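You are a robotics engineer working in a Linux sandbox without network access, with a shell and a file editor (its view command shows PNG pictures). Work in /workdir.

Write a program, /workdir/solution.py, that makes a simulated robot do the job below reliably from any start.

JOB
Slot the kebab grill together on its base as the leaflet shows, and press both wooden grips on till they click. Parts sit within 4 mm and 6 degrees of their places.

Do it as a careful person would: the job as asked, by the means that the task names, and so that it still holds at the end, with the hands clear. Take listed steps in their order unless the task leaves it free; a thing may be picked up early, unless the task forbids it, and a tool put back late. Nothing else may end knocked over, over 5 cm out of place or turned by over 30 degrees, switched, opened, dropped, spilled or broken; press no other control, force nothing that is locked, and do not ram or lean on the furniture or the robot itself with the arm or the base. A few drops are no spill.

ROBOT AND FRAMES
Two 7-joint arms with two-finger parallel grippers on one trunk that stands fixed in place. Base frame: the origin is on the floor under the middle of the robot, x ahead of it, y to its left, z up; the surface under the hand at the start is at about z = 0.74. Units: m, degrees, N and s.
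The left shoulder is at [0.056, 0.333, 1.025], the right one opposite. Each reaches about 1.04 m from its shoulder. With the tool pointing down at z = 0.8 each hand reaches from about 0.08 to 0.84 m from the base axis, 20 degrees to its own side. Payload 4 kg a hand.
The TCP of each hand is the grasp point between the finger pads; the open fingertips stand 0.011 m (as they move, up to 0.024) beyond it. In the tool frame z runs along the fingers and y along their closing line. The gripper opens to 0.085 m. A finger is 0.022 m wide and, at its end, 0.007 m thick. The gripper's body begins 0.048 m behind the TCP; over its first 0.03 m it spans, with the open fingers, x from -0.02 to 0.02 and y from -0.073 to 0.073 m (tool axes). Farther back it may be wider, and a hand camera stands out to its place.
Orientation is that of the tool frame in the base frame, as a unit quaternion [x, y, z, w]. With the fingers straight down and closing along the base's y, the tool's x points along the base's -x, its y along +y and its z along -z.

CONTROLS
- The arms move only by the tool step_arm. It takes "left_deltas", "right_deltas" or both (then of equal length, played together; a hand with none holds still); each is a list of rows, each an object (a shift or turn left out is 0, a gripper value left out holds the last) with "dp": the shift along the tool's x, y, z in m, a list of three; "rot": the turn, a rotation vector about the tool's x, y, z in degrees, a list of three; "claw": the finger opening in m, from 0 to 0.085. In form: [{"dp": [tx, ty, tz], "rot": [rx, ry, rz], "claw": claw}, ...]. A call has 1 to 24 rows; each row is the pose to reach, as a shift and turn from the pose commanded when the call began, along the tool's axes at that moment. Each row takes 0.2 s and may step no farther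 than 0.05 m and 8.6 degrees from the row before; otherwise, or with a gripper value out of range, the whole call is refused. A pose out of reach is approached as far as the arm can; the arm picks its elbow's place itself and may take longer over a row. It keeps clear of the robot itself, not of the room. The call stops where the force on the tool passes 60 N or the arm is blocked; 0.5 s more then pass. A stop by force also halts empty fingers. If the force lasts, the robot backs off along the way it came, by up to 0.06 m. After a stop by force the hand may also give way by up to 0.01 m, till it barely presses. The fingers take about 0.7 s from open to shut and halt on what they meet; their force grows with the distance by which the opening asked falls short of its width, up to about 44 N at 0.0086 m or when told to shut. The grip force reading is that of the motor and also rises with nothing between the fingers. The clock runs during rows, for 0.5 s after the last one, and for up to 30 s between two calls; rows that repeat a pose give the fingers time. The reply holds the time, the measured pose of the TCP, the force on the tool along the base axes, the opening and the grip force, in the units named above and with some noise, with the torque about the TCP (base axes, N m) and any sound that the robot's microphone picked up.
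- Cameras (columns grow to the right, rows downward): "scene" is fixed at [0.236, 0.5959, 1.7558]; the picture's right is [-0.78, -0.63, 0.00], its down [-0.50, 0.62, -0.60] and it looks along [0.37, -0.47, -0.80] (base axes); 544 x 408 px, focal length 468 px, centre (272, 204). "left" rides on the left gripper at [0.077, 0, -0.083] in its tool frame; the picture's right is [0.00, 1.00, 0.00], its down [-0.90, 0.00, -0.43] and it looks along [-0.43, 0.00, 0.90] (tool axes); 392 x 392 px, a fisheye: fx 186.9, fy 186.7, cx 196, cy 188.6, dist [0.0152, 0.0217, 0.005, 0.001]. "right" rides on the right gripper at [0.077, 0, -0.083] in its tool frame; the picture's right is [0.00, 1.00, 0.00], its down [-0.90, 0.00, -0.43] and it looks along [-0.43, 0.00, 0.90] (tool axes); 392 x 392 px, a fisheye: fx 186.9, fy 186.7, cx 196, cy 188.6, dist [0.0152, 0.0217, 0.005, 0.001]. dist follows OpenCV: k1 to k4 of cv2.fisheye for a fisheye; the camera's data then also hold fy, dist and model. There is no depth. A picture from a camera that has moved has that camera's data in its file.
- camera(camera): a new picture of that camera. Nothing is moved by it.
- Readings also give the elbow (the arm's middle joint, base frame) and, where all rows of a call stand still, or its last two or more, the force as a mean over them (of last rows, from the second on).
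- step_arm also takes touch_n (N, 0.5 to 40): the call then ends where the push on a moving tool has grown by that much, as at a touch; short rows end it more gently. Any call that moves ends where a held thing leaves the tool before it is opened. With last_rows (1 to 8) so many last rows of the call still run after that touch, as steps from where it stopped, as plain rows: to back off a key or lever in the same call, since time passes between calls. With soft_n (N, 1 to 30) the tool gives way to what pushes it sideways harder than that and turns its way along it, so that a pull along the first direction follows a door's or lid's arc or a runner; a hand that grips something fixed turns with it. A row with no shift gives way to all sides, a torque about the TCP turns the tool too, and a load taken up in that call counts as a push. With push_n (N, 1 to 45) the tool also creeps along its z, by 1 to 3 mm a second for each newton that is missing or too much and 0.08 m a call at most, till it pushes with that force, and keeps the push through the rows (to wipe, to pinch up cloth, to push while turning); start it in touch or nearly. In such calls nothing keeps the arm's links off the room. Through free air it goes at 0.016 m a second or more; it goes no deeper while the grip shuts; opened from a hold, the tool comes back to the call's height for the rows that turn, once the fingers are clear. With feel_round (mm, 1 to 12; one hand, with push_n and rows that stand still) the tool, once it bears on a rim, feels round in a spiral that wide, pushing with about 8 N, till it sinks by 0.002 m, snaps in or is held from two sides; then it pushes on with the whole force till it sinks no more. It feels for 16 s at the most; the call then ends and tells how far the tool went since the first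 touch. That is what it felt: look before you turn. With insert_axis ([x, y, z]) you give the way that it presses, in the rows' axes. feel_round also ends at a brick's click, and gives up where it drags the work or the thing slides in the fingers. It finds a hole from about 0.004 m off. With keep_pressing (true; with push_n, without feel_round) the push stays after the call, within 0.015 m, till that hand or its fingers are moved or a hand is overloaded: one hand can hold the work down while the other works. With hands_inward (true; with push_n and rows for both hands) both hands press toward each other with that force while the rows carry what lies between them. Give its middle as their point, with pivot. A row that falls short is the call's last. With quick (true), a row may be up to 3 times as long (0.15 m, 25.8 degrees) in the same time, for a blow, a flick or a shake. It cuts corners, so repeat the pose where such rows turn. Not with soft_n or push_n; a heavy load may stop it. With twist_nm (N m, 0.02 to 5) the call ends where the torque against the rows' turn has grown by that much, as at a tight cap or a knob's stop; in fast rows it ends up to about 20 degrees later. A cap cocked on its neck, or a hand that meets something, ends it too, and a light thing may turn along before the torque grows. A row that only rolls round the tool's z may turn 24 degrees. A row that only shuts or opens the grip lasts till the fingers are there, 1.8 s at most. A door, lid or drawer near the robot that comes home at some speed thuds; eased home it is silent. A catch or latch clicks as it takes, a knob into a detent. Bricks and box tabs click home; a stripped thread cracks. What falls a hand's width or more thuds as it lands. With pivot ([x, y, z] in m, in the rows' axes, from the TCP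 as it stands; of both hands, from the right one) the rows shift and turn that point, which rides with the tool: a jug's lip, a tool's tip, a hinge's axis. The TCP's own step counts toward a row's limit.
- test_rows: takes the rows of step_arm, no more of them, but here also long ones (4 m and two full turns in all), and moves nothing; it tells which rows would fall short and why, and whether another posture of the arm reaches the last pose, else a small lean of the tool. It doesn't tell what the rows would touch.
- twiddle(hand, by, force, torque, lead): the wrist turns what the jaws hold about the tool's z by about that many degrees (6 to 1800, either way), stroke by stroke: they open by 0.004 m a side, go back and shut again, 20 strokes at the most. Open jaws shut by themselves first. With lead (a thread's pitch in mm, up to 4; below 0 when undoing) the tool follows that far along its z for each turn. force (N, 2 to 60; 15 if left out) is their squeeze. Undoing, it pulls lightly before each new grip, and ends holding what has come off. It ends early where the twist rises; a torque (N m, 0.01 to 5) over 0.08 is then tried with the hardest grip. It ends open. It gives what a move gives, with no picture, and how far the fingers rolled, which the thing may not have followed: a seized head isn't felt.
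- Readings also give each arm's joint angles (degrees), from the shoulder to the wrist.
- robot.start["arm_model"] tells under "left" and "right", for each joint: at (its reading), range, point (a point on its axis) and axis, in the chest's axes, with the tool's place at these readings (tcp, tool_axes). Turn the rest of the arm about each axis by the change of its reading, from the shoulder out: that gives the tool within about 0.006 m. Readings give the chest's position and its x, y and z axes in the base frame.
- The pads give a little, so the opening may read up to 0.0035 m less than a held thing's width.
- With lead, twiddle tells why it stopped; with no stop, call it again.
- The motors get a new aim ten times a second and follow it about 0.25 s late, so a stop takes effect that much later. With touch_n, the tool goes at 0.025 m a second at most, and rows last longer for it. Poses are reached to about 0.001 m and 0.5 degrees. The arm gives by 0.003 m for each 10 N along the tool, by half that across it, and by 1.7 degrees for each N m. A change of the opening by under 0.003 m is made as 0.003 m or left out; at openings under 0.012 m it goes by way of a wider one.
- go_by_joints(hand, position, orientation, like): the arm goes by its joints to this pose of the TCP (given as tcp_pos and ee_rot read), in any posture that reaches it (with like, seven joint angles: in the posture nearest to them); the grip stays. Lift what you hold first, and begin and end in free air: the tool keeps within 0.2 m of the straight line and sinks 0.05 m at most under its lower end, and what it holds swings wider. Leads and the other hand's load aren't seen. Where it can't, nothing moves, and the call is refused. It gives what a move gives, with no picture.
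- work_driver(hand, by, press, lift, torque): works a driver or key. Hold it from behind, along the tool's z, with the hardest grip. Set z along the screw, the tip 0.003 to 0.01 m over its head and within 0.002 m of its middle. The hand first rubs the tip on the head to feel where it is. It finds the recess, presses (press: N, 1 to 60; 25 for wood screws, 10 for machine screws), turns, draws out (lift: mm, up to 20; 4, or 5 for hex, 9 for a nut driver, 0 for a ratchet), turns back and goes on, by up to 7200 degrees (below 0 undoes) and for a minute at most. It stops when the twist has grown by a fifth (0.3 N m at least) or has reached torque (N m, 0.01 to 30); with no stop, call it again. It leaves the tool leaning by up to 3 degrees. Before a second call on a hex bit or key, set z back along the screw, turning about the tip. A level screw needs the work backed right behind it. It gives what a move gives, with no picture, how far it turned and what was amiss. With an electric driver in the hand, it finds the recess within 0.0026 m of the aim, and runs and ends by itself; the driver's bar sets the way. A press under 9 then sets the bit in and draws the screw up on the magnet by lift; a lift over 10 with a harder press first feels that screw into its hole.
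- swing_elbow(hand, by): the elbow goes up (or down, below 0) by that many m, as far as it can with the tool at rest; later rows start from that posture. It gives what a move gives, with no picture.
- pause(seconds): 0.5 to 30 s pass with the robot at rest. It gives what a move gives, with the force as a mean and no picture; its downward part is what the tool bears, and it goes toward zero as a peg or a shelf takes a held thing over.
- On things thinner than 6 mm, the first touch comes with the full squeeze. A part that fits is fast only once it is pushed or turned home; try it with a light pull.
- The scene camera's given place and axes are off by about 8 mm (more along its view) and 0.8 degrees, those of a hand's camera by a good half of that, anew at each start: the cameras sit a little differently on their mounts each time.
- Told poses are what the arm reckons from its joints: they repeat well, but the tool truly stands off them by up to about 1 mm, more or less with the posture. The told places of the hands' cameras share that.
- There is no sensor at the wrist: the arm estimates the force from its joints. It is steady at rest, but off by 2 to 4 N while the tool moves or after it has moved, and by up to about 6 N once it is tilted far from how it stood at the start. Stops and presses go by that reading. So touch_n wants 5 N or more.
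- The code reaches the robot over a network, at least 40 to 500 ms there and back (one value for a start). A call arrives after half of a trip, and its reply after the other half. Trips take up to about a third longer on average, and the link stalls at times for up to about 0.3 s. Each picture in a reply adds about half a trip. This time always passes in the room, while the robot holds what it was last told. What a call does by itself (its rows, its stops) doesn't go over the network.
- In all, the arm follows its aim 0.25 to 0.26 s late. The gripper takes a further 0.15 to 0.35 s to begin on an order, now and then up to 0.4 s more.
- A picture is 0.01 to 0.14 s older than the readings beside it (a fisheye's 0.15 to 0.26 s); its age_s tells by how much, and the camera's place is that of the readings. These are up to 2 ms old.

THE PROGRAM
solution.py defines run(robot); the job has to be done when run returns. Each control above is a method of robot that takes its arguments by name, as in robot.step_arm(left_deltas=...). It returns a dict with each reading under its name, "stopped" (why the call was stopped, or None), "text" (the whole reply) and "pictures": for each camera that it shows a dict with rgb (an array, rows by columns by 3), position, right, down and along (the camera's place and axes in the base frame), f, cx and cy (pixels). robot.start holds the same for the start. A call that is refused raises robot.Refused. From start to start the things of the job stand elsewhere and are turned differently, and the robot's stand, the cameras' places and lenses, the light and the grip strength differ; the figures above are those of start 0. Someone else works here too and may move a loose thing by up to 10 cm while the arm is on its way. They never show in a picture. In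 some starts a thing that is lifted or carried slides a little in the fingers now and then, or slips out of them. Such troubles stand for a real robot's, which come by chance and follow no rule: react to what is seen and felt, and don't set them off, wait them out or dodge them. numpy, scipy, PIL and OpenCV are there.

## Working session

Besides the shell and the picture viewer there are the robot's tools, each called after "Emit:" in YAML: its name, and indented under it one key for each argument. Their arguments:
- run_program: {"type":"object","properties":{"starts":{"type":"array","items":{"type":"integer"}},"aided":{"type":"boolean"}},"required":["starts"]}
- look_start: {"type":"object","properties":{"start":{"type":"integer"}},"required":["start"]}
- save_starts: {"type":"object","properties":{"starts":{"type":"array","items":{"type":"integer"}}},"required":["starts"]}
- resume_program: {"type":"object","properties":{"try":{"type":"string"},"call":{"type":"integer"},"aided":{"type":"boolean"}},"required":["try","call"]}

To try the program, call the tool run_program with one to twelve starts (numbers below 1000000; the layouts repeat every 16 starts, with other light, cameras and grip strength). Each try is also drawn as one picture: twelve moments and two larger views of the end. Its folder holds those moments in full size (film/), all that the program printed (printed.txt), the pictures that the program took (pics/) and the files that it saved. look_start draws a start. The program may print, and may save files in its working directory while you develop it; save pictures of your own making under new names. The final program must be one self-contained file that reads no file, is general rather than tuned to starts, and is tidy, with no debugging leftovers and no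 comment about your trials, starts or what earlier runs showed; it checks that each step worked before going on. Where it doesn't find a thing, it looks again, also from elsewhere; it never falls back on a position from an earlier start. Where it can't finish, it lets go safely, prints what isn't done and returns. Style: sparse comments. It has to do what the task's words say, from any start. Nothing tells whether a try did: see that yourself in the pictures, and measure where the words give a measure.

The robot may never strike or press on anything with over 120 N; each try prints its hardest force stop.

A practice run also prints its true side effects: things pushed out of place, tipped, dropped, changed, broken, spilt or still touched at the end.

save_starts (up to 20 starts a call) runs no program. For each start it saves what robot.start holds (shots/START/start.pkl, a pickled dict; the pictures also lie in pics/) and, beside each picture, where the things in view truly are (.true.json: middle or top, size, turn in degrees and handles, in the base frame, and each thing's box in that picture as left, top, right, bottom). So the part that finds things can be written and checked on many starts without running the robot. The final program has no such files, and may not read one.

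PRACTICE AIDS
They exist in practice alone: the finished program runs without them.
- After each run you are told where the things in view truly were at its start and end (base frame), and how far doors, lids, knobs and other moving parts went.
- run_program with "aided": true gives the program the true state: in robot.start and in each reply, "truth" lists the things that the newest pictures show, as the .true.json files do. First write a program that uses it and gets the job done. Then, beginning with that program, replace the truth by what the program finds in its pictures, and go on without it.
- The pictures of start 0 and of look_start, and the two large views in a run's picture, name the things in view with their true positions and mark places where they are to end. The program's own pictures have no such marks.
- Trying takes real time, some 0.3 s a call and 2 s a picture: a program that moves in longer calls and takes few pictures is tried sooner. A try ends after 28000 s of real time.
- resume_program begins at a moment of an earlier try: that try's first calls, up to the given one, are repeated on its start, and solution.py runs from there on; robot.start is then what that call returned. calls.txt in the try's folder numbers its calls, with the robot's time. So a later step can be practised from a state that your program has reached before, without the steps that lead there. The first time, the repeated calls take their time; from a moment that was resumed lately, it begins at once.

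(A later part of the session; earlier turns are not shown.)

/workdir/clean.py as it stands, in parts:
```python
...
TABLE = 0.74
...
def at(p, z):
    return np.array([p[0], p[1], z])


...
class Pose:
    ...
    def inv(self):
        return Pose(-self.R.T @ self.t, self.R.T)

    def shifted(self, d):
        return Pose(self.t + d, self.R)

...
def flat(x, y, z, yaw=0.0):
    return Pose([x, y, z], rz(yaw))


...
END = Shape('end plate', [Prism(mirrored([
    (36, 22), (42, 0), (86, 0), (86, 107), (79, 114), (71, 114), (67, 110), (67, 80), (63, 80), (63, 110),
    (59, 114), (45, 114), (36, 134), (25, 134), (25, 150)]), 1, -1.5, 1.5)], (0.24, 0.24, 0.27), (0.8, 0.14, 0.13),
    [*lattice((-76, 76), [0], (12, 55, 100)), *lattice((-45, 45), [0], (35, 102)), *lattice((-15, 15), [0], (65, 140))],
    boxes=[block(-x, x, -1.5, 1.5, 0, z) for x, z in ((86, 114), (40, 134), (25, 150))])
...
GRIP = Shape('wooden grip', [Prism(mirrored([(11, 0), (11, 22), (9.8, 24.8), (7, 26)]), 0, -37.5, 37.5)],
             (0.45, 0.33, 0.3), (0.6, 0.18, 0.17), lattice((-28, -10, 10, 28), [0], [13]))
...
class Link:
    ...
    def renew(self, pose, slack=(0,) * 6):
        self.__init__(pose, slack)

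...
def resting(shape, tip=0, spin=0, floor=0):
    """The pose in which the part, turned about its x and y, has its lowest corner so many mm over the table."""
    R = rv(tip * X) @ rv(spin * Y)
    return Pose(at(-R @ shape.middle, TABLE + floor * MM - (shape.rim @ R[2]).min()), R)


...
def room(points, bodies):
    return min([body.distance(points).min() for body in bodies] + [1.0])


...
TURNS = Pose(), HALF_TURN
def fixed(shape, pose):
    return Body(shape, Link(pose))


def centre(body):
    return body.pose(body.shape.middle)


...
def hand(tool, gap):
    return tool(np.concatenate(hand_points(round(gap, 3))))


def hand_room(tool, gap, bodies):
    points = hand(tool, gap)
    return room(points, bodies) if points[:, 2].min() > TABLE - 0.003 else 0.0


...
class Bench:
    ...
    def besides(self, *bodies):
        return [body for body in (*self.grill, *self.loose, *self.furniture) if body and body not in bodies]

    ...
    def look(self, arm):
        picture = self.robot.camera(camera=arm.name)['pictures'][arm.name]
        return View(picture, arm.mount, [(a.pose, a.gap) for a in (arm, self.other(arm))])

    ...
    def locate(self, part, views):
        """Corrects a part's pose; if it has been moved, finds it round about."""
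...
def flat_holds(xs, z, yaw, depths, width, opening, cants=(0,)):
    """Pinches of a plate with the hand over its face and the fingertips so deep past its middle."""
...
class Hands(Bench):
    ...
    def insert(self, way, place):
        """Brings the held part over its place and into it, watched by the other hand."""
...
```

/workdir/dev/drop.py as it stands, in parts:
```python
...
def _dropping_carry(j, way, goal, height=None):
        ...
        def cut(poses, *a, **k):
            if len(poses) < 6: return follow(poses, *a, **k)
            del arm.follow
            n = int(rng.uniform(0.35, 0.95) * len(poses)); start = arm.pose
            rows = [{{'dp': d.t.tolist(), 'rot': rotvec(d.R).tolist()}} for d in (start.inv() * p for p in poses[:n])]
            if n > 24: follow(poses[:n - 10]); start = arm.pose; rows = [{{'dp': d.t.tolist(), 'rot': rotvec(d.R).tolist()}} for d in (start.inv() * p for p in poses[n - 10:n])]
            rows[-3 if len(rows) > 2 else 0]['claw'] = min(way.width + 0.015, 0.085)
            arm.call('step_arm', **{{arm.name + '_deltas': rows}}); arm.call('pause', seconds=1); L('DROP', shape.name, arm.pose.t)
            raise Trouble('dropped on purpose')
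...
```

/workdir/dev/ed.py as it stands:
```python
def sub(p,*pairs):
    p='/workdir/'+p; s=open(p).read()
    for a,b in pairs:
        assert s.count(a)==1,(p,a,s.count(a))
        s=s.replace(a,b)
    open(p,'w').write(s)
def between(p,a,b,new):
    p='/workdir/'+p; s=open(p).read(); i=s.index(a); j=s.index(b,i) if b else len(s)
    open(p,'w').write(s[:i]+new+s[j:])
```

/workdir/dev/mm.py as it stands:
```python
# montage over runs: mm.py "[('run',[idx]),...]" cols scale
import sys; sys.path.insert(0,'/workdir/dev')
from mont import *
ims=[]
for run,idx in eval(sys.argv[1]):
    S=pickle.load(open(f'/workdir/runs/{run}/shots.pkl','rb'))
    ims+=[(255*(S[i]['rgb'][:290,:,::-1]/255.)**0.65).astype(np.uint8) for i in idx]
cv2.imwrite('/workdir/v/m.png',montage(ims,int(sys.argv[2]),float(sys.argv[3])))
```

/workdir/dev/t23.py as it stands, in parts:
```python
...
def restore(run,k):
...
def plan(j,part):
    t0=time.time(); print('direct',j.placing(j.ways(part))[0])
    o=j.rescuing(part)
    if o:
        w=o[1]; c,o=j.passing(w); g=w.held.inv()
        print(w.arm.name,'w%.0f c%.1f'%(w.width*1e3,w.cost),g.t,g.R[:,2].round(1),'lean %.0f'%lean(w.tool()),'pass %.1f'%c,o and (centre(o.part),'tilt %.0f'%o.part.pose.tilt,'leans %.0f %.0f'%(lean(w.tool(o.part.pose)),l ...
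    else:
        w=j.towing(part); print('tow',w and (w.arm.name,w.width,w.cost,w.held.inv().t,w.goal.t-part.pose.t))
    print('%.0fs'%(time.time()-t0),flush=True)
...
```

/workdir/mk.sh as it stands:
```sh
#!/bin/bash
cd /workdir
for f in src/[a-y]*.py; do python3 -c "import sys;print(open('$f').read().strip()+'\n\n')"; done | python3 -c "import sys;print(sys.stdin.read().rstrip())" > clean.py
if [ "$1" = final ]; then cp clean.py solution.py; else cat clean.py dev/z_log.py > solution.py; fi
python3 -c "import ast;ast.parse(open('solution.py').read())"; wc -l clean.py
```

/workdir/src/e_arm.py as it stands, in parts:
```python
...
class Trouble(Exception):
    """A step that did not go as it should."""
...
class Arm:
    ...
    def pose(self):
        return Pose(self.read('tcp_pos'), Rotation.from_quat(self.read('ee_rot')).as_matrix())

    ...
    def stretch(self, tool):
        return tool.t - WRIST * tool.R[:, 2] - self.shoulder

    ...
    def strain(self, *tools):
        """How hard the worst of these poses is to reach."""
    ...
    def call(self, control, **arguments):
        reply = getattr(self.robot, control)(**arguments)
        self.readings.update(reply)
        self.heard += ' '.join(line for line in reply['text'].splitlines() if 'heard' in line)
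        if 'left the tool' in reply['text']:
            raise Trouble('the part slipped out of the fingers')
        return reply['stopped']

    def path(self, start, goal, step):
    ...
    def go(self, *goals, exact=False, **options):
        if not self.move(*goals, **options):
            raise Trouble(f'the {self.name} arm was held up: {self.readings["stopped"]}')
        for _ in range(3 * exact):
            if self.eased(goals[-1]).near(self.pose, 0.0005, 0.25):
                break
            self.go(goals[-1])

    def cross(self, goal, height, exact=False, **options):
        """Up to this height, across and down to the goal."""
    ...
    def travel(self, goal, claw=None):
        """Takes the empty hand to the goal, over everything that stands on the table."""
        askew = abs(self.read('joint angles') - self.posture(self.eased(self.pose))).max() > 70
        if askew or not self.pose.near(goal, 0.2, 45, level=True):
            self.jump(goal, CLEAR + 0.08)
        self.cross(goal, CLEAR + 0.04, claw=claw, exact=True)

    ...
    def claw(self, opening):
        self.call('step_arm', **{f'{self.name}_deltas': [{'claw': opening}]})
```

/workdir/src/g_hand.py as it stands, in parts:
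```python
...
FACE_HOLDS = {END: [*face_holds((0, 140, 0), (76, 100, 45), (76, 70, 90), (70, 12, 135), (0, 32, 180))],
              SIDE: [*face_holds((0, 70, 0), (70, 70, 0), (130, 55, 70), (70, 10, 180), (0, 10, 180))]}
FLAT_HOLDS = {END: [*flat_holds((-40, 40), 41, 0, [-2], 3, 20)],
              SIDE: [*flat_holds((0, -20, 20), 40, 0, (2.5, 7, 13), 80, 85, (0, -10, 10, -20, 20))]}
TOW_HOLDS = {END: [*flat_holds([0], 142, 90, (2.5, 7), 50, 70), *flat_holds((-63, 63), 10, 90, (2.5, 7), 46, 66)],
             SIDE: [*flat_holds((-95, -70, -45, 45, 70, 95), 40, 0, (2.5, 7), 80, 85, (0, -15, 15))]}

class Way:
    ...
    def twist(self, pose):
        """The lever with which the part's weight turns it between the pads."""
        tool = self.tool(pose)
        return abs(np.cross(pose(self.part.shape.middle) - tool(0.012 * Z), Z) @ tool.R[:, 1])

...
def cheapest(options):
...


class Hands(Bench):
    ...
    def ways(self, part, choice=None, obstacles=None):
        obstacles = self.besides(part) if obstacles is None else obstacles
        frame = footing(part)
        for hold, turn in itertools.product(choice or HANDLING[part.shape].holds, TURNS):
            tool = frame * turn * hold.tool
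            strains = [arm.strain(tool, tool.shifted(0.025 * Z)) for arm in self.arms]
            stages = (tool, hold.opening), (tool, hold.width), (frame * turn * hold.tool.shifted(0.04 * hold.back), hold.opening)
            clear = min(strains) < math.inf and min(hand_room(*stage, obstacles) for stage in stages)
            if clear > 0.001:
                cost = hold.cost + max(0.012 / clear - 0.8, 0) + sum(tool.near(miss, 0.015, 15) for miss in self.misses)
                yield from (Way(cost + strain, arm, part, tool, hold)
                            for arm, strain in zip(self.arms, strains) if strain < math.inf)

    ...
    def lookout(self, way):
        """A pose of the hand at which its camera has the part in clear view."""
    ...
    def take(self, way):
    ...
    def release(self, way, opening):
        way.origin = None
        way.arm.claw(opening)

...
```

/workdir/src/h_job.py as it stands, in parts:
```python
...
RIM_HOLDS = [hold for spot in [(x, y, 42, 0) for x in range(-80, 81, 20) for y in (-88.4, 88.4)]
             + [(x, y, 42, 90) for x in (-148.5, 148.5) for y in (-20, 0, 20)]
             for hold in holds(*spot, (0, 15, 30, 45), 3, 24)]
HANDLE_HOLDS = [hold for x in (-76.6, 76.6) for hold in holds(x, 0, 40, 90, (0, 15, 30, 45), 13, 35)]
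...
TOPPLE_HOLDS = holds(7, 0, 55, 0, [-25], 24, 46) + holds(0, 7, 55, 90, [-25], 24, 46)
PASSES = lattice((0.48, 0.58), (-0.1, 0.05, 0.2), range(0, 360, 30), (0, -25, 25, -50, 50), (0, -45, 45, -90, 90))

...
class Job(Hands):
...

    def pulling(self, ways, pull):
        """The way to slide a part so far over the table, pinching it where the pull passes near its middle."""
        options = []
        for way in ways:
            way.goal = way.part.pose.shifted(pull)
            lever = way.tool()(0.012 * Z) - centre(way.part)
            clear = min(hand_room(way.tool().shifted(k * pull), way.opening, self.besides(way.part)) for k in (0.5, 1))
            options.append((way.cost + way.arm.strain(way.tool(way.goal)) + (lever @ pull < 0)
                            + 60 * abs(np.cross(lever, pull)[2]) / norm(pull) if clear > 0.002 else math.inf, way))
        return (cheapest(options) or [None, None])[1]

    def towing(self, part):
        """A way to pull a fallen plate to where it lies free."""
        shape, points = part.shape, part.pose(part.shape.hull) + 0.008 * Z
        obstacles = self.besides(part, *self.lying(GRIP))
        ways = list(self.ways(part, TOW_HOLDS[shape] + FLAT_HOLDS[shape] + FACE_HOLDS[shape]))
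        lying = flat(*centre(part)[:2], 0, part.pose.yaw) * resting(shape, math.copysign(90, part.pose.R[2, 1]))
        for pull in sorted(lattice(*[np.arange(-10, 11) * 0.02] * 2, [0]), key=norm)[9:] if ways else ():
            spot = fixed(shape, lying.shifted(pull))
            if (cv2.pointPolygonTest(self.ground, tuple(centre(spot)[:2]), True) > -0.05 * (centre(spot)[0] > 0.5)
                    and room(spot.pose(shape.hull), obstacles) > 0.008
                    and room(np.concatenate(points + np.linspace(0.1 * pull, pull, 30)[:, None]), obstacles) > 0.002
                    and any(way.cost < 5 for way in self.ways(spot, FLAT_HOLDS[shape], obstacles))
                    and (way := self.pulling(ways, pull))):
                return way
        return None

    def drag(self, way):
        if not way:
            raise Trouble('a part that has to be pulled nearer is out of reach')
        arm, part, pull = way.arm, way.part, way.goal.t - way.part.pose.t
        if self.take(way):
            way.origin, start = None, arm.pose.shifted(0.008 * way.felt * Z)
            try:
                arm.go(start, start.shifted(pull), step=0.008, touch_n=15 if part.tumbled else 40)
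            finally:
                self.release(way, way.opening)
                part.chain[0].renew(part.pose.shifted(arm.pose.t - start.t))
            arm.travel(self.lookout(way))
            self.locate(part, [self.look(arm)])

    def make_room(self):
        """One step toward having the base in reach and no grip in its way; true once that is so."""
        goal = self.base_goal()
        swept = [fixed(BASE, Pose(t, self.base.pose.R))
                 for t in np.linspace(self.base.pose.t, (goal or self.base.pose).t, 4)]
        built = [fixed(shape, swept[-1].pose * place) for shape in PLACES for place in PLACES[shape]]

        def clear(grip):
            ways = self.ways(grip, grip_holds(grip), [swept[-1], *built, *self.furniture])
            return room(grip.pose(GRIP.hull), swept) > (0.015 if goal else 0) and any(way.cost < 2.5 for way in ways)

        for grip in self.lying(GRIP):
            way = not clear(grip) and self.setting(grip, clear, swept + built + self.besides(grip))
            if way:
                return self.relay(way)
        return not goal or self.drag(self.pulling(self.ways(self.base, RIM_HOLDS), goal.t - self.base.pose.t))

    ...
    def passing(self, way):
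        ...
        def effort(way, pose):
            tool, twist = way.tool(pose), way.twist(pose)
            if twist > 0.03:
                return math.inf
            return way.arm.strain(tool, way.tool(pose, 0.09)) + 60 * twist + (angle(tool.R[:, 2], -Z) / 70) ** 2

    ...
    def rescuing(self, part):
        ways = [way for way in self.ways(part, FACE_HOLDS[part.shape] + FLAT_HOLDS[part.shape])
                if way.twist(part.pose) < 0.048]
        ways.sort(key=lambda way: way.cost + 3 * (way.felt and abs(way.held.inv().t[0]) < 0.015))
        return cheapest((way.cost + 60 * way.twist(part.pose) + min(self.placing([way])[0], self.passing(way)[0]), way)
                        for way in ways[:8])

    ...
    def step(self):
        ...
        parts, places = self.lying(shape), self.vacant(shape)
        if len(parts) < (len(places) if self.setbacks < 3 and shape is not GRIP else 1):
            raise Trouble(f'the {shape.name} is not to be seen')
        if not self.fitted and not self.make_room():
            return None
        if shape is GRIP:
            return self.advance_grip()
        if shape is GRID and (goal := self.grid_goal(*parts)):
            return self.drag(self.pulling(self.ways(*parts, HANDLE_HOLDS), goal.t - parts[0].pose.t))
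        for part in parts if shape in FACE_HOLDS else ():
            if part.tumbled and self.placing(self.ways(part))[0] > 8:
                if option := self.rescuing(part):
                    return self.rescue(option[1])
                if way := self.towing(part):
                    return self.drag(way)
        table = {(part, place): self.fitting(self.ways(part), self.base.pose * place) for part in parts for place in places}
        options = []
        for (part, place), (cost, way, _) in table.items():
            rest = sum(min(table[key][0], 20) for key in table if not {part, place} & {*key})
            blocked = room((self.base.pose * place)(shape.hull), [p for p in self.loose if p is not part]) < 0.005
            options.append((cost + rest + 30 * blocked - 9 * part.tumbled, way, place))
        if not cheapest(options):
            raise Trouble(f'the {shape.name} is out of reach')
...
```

View /workdir/v/m.png

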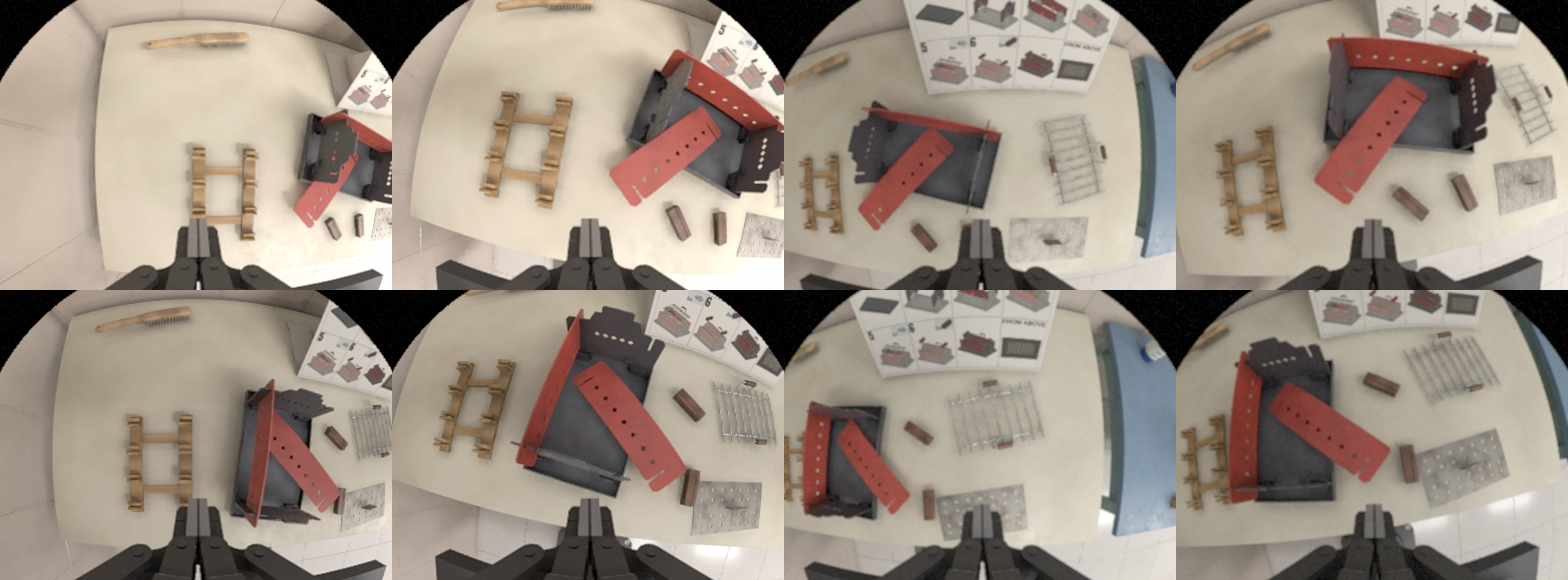

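```bash
cd /workdir && python3 - <<'EOF'
import sys; sys.path.insert(0,'/workdir/dev')
from ed import *
sub('dev/drop.py',("arm.call('pause', seconds=1);","arm.call('pause', seconds=1); arm.claw(max(way.width - 0.009, 0));"))
EOF
cat > dev/t26.py <<'EOF'
import sys; sys.path.insert(0,'/workdir/dev')
from t23 import *
np.set_printoptions(legacy='1.25')
run,k=sys.argv[1],int(sys.argv[2])
j,S,view=restore(run,k); p=[b for b in j.loose if b.tumbled][0]
print(centre(p),p.pose.R.round(2).tolist(),[(b.shape.name[:4],centre(b).round(3).tolist(),round(b.pose.yaw)) for b in j.besides(p)][:5])
for h in flat_holds([20],40,0,[2.5],80,85,(0,-10,10,-20,20)):
    for turn in TURNS:
        tool=p.pose*turn*h.tool
        if tool.R[2,2]<0 and abs(h.tool.R[0,2])<.01 and h.tool.R[0,0]>0:
            H=hand(tool,h.opening); print('w%.0f'%(h.width*1e3),tool.t,tool.R[:,2].round(2),['%.1f'%a.strain(tool,tool.shifted(.025*Z)) for a in j.arms],'low %.1f %.1f'%((H[:,2].min()-TABLE)*1e3,(hand(tool,h.width)[:,2].min()-TABLE)*1e3),[(b.shape.name[:4],round(room(H,[b])*1e3)) for b in j.besides(p) if room(H,[b])<.02])
EOF
python3 dev/t26.py 029_start1 34; python3 dev/t26.py 029_start2 52; python3 dev/t26.py 029_start3 49; python3 dev/mm.py "[('029_start1',[27,29]),('029_start2',[45,47])]" 4 1
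```

```text
[0.454 0.215 0.758] [[0.86, -0.22, 0.46], [0.51, 0.38, -0.77], [-0.0, 0.9, 0.44]] [('base', [0.557, 0.038, 0.757], 90), ('end ', [0.556, -0.076, 0.827], 180), ('end ', [0.556, 0.154, 0.826], 180), ('side', [0.469, 0.391, 0.792], 90), ('wire', [0.607, -0.282, 0.759], 170)]
w80 [0.469 0.229 0.768] [ 0.22 -0.38 -0.9 ] ['0.0', 'inf'] low -4.6 -5.3 [('base', 8), ('side', 0), ('rack', 15)]
w79 [0.47  0.227 0.761] [ 0.3  -0.51 -0.81] ['0.0', 'inf'] low -17.5 -17.7 [('base', 9), ('side', 0), ('rack', 4)]
w79 [0.47  0.226 0.762] [ 0.14 -0.24 -0.96] ['0.0', 'inf'] low -2.8 -4.3 [('base', 0), ('end ', 15), ('side', 0), ('rack', 18)]
w76 [0.472 0.224 0.757] [ 0.37 -0.62 -0.69] ['0.0', 'inf'] low -27.3 -26.5 [('base', 12), ('side', 0), ('rack', 0)]
w76 [0.471 0.225 0.756] [ 0.05 -0.09 -0.99] ['0.0', '3.0'] low -0.1 -3.1 [('base', 0), ('end ', 3), ('side', 0)]
[0.619 0.136 0.758] [[-1.0, -0.03, -0.08], [0.08, -0.43, -0.9], [-0.0, -0.9, 0.43]] [('base', [0.664, -0.05, 0.758], 84), ('end ', [0.677, 0.065, 0.826], 174), ('end ', [0.651, -0.164, 0.827], 174), ('side', [0.555, 0.292, 0.792], 90), ('wire', [0.736, -0.419, 0.759], 15)]
w80 [0.64  0.139 0.768] [-0.03 -0.43 -0.9 ] ['0.0', 'inf'] low -4.1 -4.9 [('base', 9), ('end ', 18), ('rack', 0)]
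w79 [0.639 0.137 0.761] [-0.05 -0.58 -0.81] ['0.0', 'inf'] low -17.1 -17.3 [('base', 10), ('end ', 18), ('rack', 0)]
w79 [0.639 0.136 0.762] [-0.02 -0.27 -0.96] ['0.0', 'inf'] low -2.4 -3.9 [('base', 7), ('end ', 10), ('rack', 5)]
w76 [0.639 0.133 0.757] [-0.06 -0.71 -0.7 ] ['0.0', 'inf'] low -27.0 -26.2 [('base', 12), ('end ', 19), ('rack', 0)]
w76 [0.639 0.134 0.756] [-0.01 -0.1  -1.  ] ['0.0', 'inf'] low 0.3 -2.7 [('base', 0), ('end ', 0), ('rack', 12)]
[0.57  0.152 0.759] [[-0.98, 0.1, 0.18], [-0.2, -0.45, -0.87], [-0.01, -0.89, 0.46]] [('base', [0.655, -0.024, 0.758], 89), ('end ', [0.654, -0.139, 0.827], 179), ('end ', [0.657, 0.091, 0.827], 179), ('side', [0.72, -0.025, 0.832], 89), ('wire', [0.747, -0.417, 0.759], 26)]
w80 [0.588 0.161 0.769] [ 0.1  -0.45 -0.89] ['0.0', 'inf'] low -4.7 -5.4 [('base', 9), ('end ', 17), ('rack', 0)]
w79 [0.589 0.159 0.762] [ 0.13 -0.6  -0.79] ['0.0', 'inf'] low -17.4 -17.4 [('base', 10), ('end ', 17), ('rack', 0)]
w79 [0.589 0.157 0.763] [ 0.07 -0.3  -0.95] ['0.0', 'inf'] low -3.0 -4.3 [('base', 5), ('end ', 9), ('rack', 0)]
w76 [0.59  0.155 0.758] [ 0.15 -0.72 -0.67] ['0.0', 'inf'] low -26.8 -25.9 [('base', 13), ('end ', 18), ('rack', 0)]
w76 [0.59  0.156 0.757] [ 0.03 -0.13 -0.99] ['0.0', 'inf'] low -0.3 -3.2 [('base', 0), ('end ', 0), ('rack', 0)]
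```

View /workdir/v/m.png

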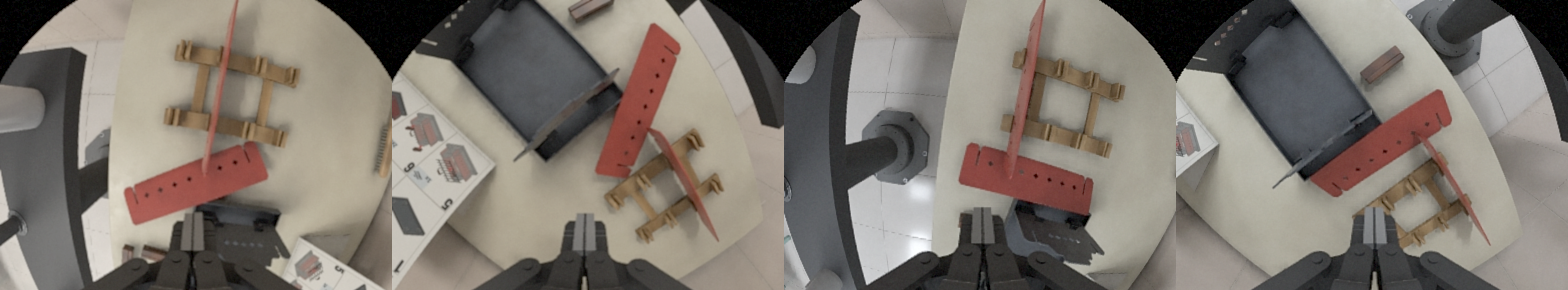

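```bash
cd /workdir && cat > /tmp/e.py <<'EOF'
import sys; sys.path.insert(0,'/workdir/dev')
from ed import *
sub('src/g_hand.py',
("40, 0, (2.5, 7), 80, 85, (0, -15, 15))]}","40, 0, (2.5, 7), 80, 85, (0, -12, 12, -22, 22))]}"),
("""            stages = (tool, hold.opening), (tool, hold.width), (frame * turn * hold.tool.shifted(0.04 * hold.back), hold.opening)
""","""            stages = [(tool, hold.opening), (tool.shifted(0.003 * hold.felt * Z), hold.width),
                      (frame * turn * hold.tool.shifted(0.04 * hold.back), hold.opening)]
"""))
between('src/h_job.py',"    def pulling(self","    def make_room",'''    def towing(self, part):
        """A way, and a route of small shifts and turns, to pull a fallen plate to where it lies free."""
        shape, obstacles, middle = part.shape, self.besides(part, *self.lying(GRIP)), at(centre(part), 0)
        lying = flat(*middle, part.pose.yaw) * resting(shape, math.copysign(90, part.pose.R[2, 1]))
        plain = [hold for hold in FLAT_HOLDS[shape] if hold.tool.t[0] > 0.015 and abs(hold.tool.R[1, 1]) < 0.01]

        def motion(cell):
            return flat(*(middle + 0.02 * at(cell, 0)), 12 * cell[2]) * Pose(-middle)

        @functools.cache
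        def passable(cell):
            place = motion(cell)(middle)
            return (cv2.pointPolygonTest(self.ground, tuple(place[:2]), True) > (-0.08 if place[0] > 0.5 else 0)
                    and room((motion(cell) * part.pose)(shape.hull) + 0.008 * Z, obstacles) > 0.002)

        @functools.cache
        def free(cell):
            spot = fixed(shape, motion(cell) * lying)
            return (room(spot.pose(shape.hull), obstacles) > 0.012
                    and any(way.cost < 4.5 for way in self.ways(spot, plain, obstacles)))

        ways = self.ways(part, TOW_HOLDS[shape] + FLAT_HOLDS[shape] + FACE_HOLDS[shape])
        for way in sorted(ways, key=lambda way: way.cost)[:12]:
            queue, seen = [((0, 0, 0), [])], {(0, 0, 0)}
            for cell, route in queue:
                if len(route) > 1 and free(cell):
                    return way, route
                for onto in {tuple(cell + step) for step in MOVES} - seen if len(route) < 16 else ():
                    seen.add(onto)
                    tool = motion(onto) * way.tool().shifted(0.008 * Z)
                    if (passable(onto) and way.arm.strain(tool) < math.inf
                            and hand_room(tool, way.opening, self.besides(part)) > 0.003):
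                        queue.append((onto, route + [motion(onto)]))
        return None

    def drag(self, way, route):
        """Slides a part over the table by these motions, each counted from where it lies."""
        arm, part = way.arm, way.part
        if self.take(way):
            way.origin, start = None, arm.pose.shifted(0.008 * way.felt * Z)
            try:
                arm.go(start, *(motion * start for motion in route), step=0.008, touch_n=15 if part.tumbled else 40)
            finally:
                part.chain[0].renew(arm.pose * start.inv() * part.pose)
                self.release(way, way.opening)
            arm.travel(self.lookout(way))
            self.locate(part, [self.look(arm)])

    def pull(self, part, goal, choice):
        """Drags a part straight to the goal, pinching it where the pull passes near its middle."""
        pull, options = at(goal.t - part.pose.t, 0), []
        for way in self.ways(part, choice):
            lever = way.tool()(0.012 * Z) - centre(part)
            options.append((way.cost + way.arm.strain(way.tool(goal)) + 60 * abs(np.cross(lever, pull)[2]) / norm(pull)
                            + (lever @ pull < 0), way))
        if not cheapest(options):
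            raise Trouble(f'the {part.shape.name} is out of reach')
        self.drag(cheapest(options)[1], [Pose(pull)])

''')
sub('src/h_job.py',
("self.drag(self.pulling(self.ways(self.base, RIM_HOLDS), goal.t - self.base.pose.t))","self.pull(self.base, goal, RIM_HOLDS)"),
("self.drag(self.pulling(self.ways(*parts, HANDLE_HOLDS), goal.t - parts[0].pose.t))","self.pull(*parts, goal, HANDLE_HOLDS)"),
("""                if way := self.towing(part):
                    return self.drag(way)""","""                if option := self.towing(part):
                    return self.drag(*option)"""),
("PASSES = ","MOVES = np.concatenate([np.eye(3, dtype=int), -np.eye(3, dtype=int)])\nPASSES = "))
sub('dev/t23.py',("w=j.towing(part); print('tow',w and (w.arm.name,w.width,w.cost,w.held.inv().t,w.goal.t-part.pose.t))",
"o=j.towing(part); w,route=o or (None,None); print('tow',w and (w.arm.name,w.width,w.cost,w.held.inv().t,len(route),route[-1](centre(part)),route[-1].yaw))"))
EOF
python3 /tmp/e.py; ./mk.sh; export OMP_NUM_THREADS=1
(for c in "029_start1 26 SIDE" "029_start2 44 SIDE" "019_start10 10 END"; do echo $c; python3 dev/t23.py $c; done > /tmp/o1 2>&1) & (for c in "029_start3 41 SIDE" "029_start0 33 END"; do echo $c; python3 dev/t23.py $c; done > /tmp/o2 2>&1); wait; cat /tmp/o1 /tmp/o2 | sed 's/np.float64//g; s/array//g' | grep -v "^\[(\|^((\|direct" | cut -c1-330
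```

```text
1750 clean.py
029_start1 26 SIDE
tow ('right', (0.07887554313115773), (2.7668718877385214), ([ 0.095, -0.003,  0.041]), 9, ([0.354, 0.155, 0.758]), 12.0)
4s
029_start2 44 SIDE
left w79 c5.2 [-0.    -0.004  0.041] [ 0.   1.  -0.2] lean 16 pass 22.1 (([ 0.48 , -0.1  ,  1.021]), 'tilt 90', 'leans 41 53', ([-0.13 ,  0.   ,  0.055]), ([ 0.94, -0.  , -0.34]), 'place inf')
6s
019_start10 10 END
tow ('left', (0.046), 3.0, ([ 0.063, -0.012,  0.017]), 2, ([0.747, 0.236, 0.762]), 0.0)
0s
029_start3 41 SIDE
left w3 c1.0 [-0.07  0.    0.07] [ 0.3 -0.  -0.9] lean 64 pass 9.4 (([ 0.48, -0.1 ,  1.01]), 'tilt 63', 'leans 54 74', ([-0.  ,  0.  ,  0.07]), ([-0.34,  0.  , -0.94]), 'place 1.0')
11s
029_start0 33 END
tow None
0s
```

```bash
cd /workdir && cat > /tmp/e.py <<'EOF'
import sys; sys.path.insert(0,'/workdir/dev')
from ed import *
sub('src/g_hand.py',("flat_holds((0, -20, 20), 40","flat_holds((-20, 20), 40"),
("flat_holds((-95, -70, -45, 45, 70, 95), 40","flat_holds((-95, -70, -45, 0, 45, 70, 95), 40"),
("(0, 70, 0), (70, 70, 0), (130, 55, 70), (70, 10, 180), (0, 10, 180)","(0, 70, 0), (60, 70, 0), (60, 10, 180), (0, 10, 180)"))
sub('src/h_job.py',("self.besides(part, *self.lying(GRIP)), at(","self.besides(part), at("),
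("hand_room(tool, way.opening, self.besides(part)) > 0.003","hand_room(tool, way.opening, obstacles) > 0.003"),
("if twist > 0.03:","if twist > 0.025:"),
("if way.twist(part.pose) < 0.048]","if way.twist(part.pose) < (0.048 if way.felt else 0.025)]"),
("ways.sort(key=lambda way: way.cost + 3 * (way.felt and abs(way.held.inv().t[0]) < 0.015))","ways.sort(key=lambda way: way.cost)"))
EOF
python3 /tmp/e.py; ./mk.sh; cat > dev/t32.py <<'EOF'
import sys; sys.path.insert(0,'/workdir/dev')
from t23 import *
np.set_printoptions(legacy='1.25')
run,k=sys.argv[1],int(sys.argv[2])
j,S,view=restore(run,k); p=[b for b in j.loose if b.tumbled][0]
print(centre(p),p.pose.R.round(2).tolist())
for h in TOW_HOLDS[END]+FLAT_HOLDS[END]:
    for turn in TURNS:
        tool=p.pose*turn*h.tool; a=j.arms[0]
        if tool.R[2,2]<0 and norm(a.stretch(tool))<0.76:
            H=hand(tool,h.opening); print('w%.0f'%(h.width*1e3),tool.t,tool.R[:,2].round(2),'head %.0f span %.3f'%(tool.yaw,norm(a.stretch(tool))),'%.1f'%a.strain(tool,tool.shifted(.025*Z)),'low %.1f'%((H[:,2].min()-TABLE)*1e3),[(b.shape.name[:4],round(room(H,[b])*1e3)) for b in j.besides(p) if room(H,[b])<.02])
EOF
python3 dev/t32.py 029_start0 42;  python3 dev/mm.py "[('029_start0',[33,34,36])]" 4 1.2
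```

```text
1750 clean.py
[0.829 0.385 0.746] [[0.03, 0.08, 1.0], [1.0, -0.01, -0.03], [0.01, 1.0, -0.08]]
w50 [0.888 0.383 0.757] [ 0.43 -0.01 -0.9 ] head 178 span 0.698 inf low -2.7 [('rack', 6)]
w50 [0.891 0.383 0.753] [ 0.43 -0.01 -0.9 ] head 178 span 0.700 inf low -7.4 [('rack', 7)]
w50 [0.888 0.383 0.757] [ 0.43 -0.01 -0.9 ] head -2 span 0.698 0.9 low -2.7 []
w50 [0.891 0.383 0.753] [ 0.43 -0.01 -0.9 ] head -2 span 0.700 1.1 low -7.4 []
w46 [0.764 0.323 0.77 ] [-0.08  0.01 -1.  ] head 178 span 0.731 inf low 11.3 [('end ', 0), ('rack', 0)]
w46 [0.764 0.323 0.766] [-0.08  0.01 -1.  ] head 178 span 0.731 inf low 6.8 [('end ', 0), ('rack', 0)]
w46 [0.759 0.323 0.77 ] [ 0.18  0.   -0.98] head 178 span 0.645 inf low 10.1 [('end ', 0), ('rack', 0)]
w46 [0.76  0.323 0.765] [ 0.18  0.   -0.98] head 178 span 0.646 inf low 5.5 [('end ', 0), ('rack', 0)]
w46 [0.755 0.324 0.768] [ 0.43 -0.01 -0.9 ] head 178 span 0.562 inf low 7.0 [('side', 0), ('end ', 0), ('rack', 0)]
w46 [0.757 0.324 0.763] [ 0.43 -0.01 -0.9 ] head 178 span 0.564 inf low 2.3 [('side', 0), ('end ', 0), ('rack', 0)]
w46 [0.764 0.323 0.77 ] [-0.08  0.01 -1.  ] head -2 span 0.731 inf low 11.3 [('rack', 0)]
w46 [0.764 0.323 0.766] [-0.08  0.01 -1.  ] head -2 span 0.731 inf low 6.8 [('rack', 0)]
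w46 [0.759 0.323 0.77 ] [ 0.18  0.   -0.98] head -2 span 0.645 0.0 low 10.1 [('end ', 14), ('rack', 0)]
w46 [0.76  0.323 0.765] [ 0.18  0.   -0.98] head -2 span 0.646 0.0 low 5.5 [('end ', 13), ('rack', 0)]
w46 [0.755 0.324 0.768] [ 0.43 -0.01 -0.9 ] head -2 span 0.562 0.0 low 7.0 [('end ', 0), ('rack', 0)]
w46 [0.757 0.324 0.763] [ 0.43 -0.01 -0.9 ] head -2 span 0.564 0.0 low 2.3 [('end ', 0), ('rack', 0)]
w46 [0.768 0.449 0.771] [-0.08  0.01 -1.  ] head 178 span 0.744 inf low 12.3 [('end ', 2), ('rack', 0)]
w46 [0.768 0.449 0.767] [-0.08  0.01 -1.  ] head 178 span 0.743 inf low 7.9 [('end ', 2), ('rack', 0)]
w46 [0.763 0.449 0.771] [ 0.18  0.   -0.98] head 178 span 0.660 inf low 11.1 [('end ', 2), ('rack', 0)]
w46 [0.764 0.449 0.766] [ 0.18  0.   -0.98] head 178 span 0.660 inf low 6.5 [('end ', 2), ('rack', 0)]
w46 [0.758 0.45  0.769] [ 0.43 -0.01 -0.9 ] head 178 span 0.579 1.8 low 8.0 [('side', 0), ('end ', 1), ('rack', 0)]
w46 [0.761 0.449 0.764] [ 0.43 -0.01 -0.9 ] head 178 span 0.581 1.8 low 3.3 [('side', 0), ('end ', 0), ('rack', 0)]
w46 [0.768 0.449 0.771] [-0.08  0.01 -1.  ] head -2 span 0.744 inf low 12.3 [('rack', 0)]
w46 [0.768 0.449 0.767] [-0.08  0.01 -1.  ] head -2 span 0.743 inf low 7.9 [('rack', 0)]
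w46 [0.763 0.449 0.771] [ 0.18  0.   -0.98] head -2 span 0.660 0.0 low 11.1 [('rack', 0)]
w46 [0.764 0.449 0.766] [ 0.18  0.   -0.98] head -2 span 0.660 0.0 low 6.5 [('rack', 0)]
w46 [0.758 0.45  0.769] [ 0.43 -0.01 -0.9 ] head -2 span 0.579 0.0 low 8.0 [('end ', 1), ('rack', 0)]
w46 [0.761 0.449 0.764] [ 0.43 -0.01 -0.9 ] head -2 span 0.581 0.0 low 3.3 [('end ', 0), ('rack', 0)]
w3 [0.799 0.408 0.778] [-0.05  0.51 -0.86] head 86 span 0.760 inf low 9.5 [('rack', 14)]
w3 [0.799 0.408 0.778] [-0.05  0.51 -0.86] head -94 span 0.760 inf low 9.5 [('rack', 14)]
```

View /workdir/v/m.png

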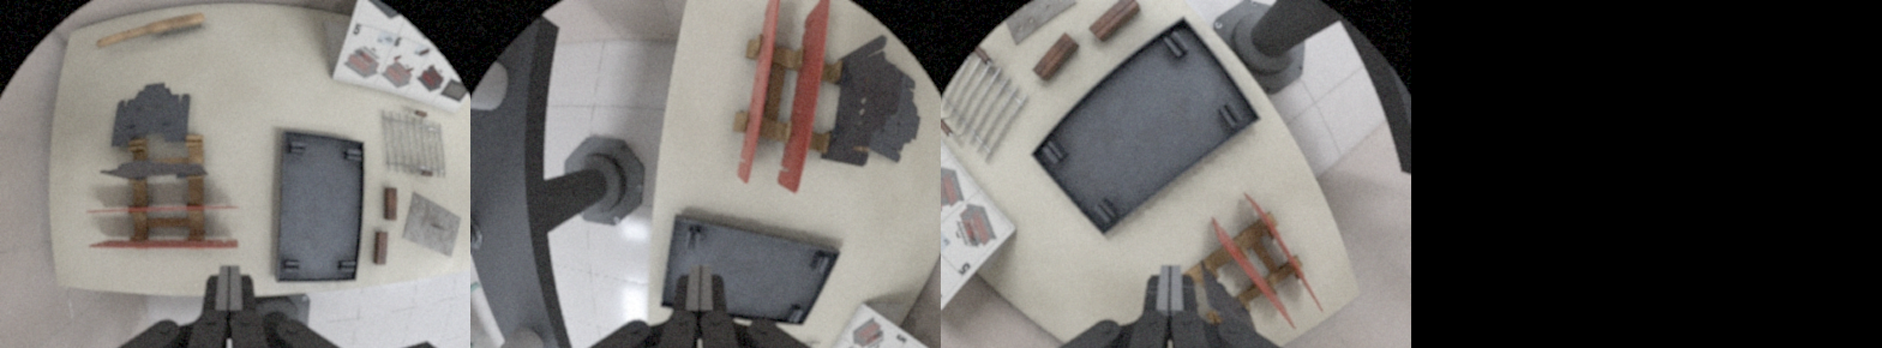

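```bash
cd /workdir; wc -l src/*.py; cat mk.sh; ls runs | tail -30
```

```text
   86 src/a_geom.py
  142 src/b_shapes.py
  219 src/c_sight.py
  164 src/d_search.py
  195 src/e_arm.py
  218 src/f_bench.py
  358 src/g_hand.py
  362 src/h_job.py
 1744 total
#!/bin/bash
cd /workdir
for f in src/[a-y]*.py; do python3 -c "import sys;print(open('$f').read().strip()+'\n\n')"; done | python3 -c "import sys;print(sys.stdin.read().rstrip())" > clean.py
if [ "$1" = final ]; then cp clean.py solution.py; else cat clean.py dev/z_log.py > solution.py; fi
python3 -c "import ast;ast.parse(open('solution.py').read())"; wc -l clean.py
019_start27
019_start29
019_start30
020_start20
021_start20
022_start20
023_start20
024_start20
025_start20
026_start20
027_start20
028_start0
028_start1
028_start12
028_start2
028_start3
028_start5
028_start7
028_start8
029_start0
029_start1
029_start12
029_start2
029_start3
029_start5
029_start7
029_start8
030_start12
031_start0
032_start3
```

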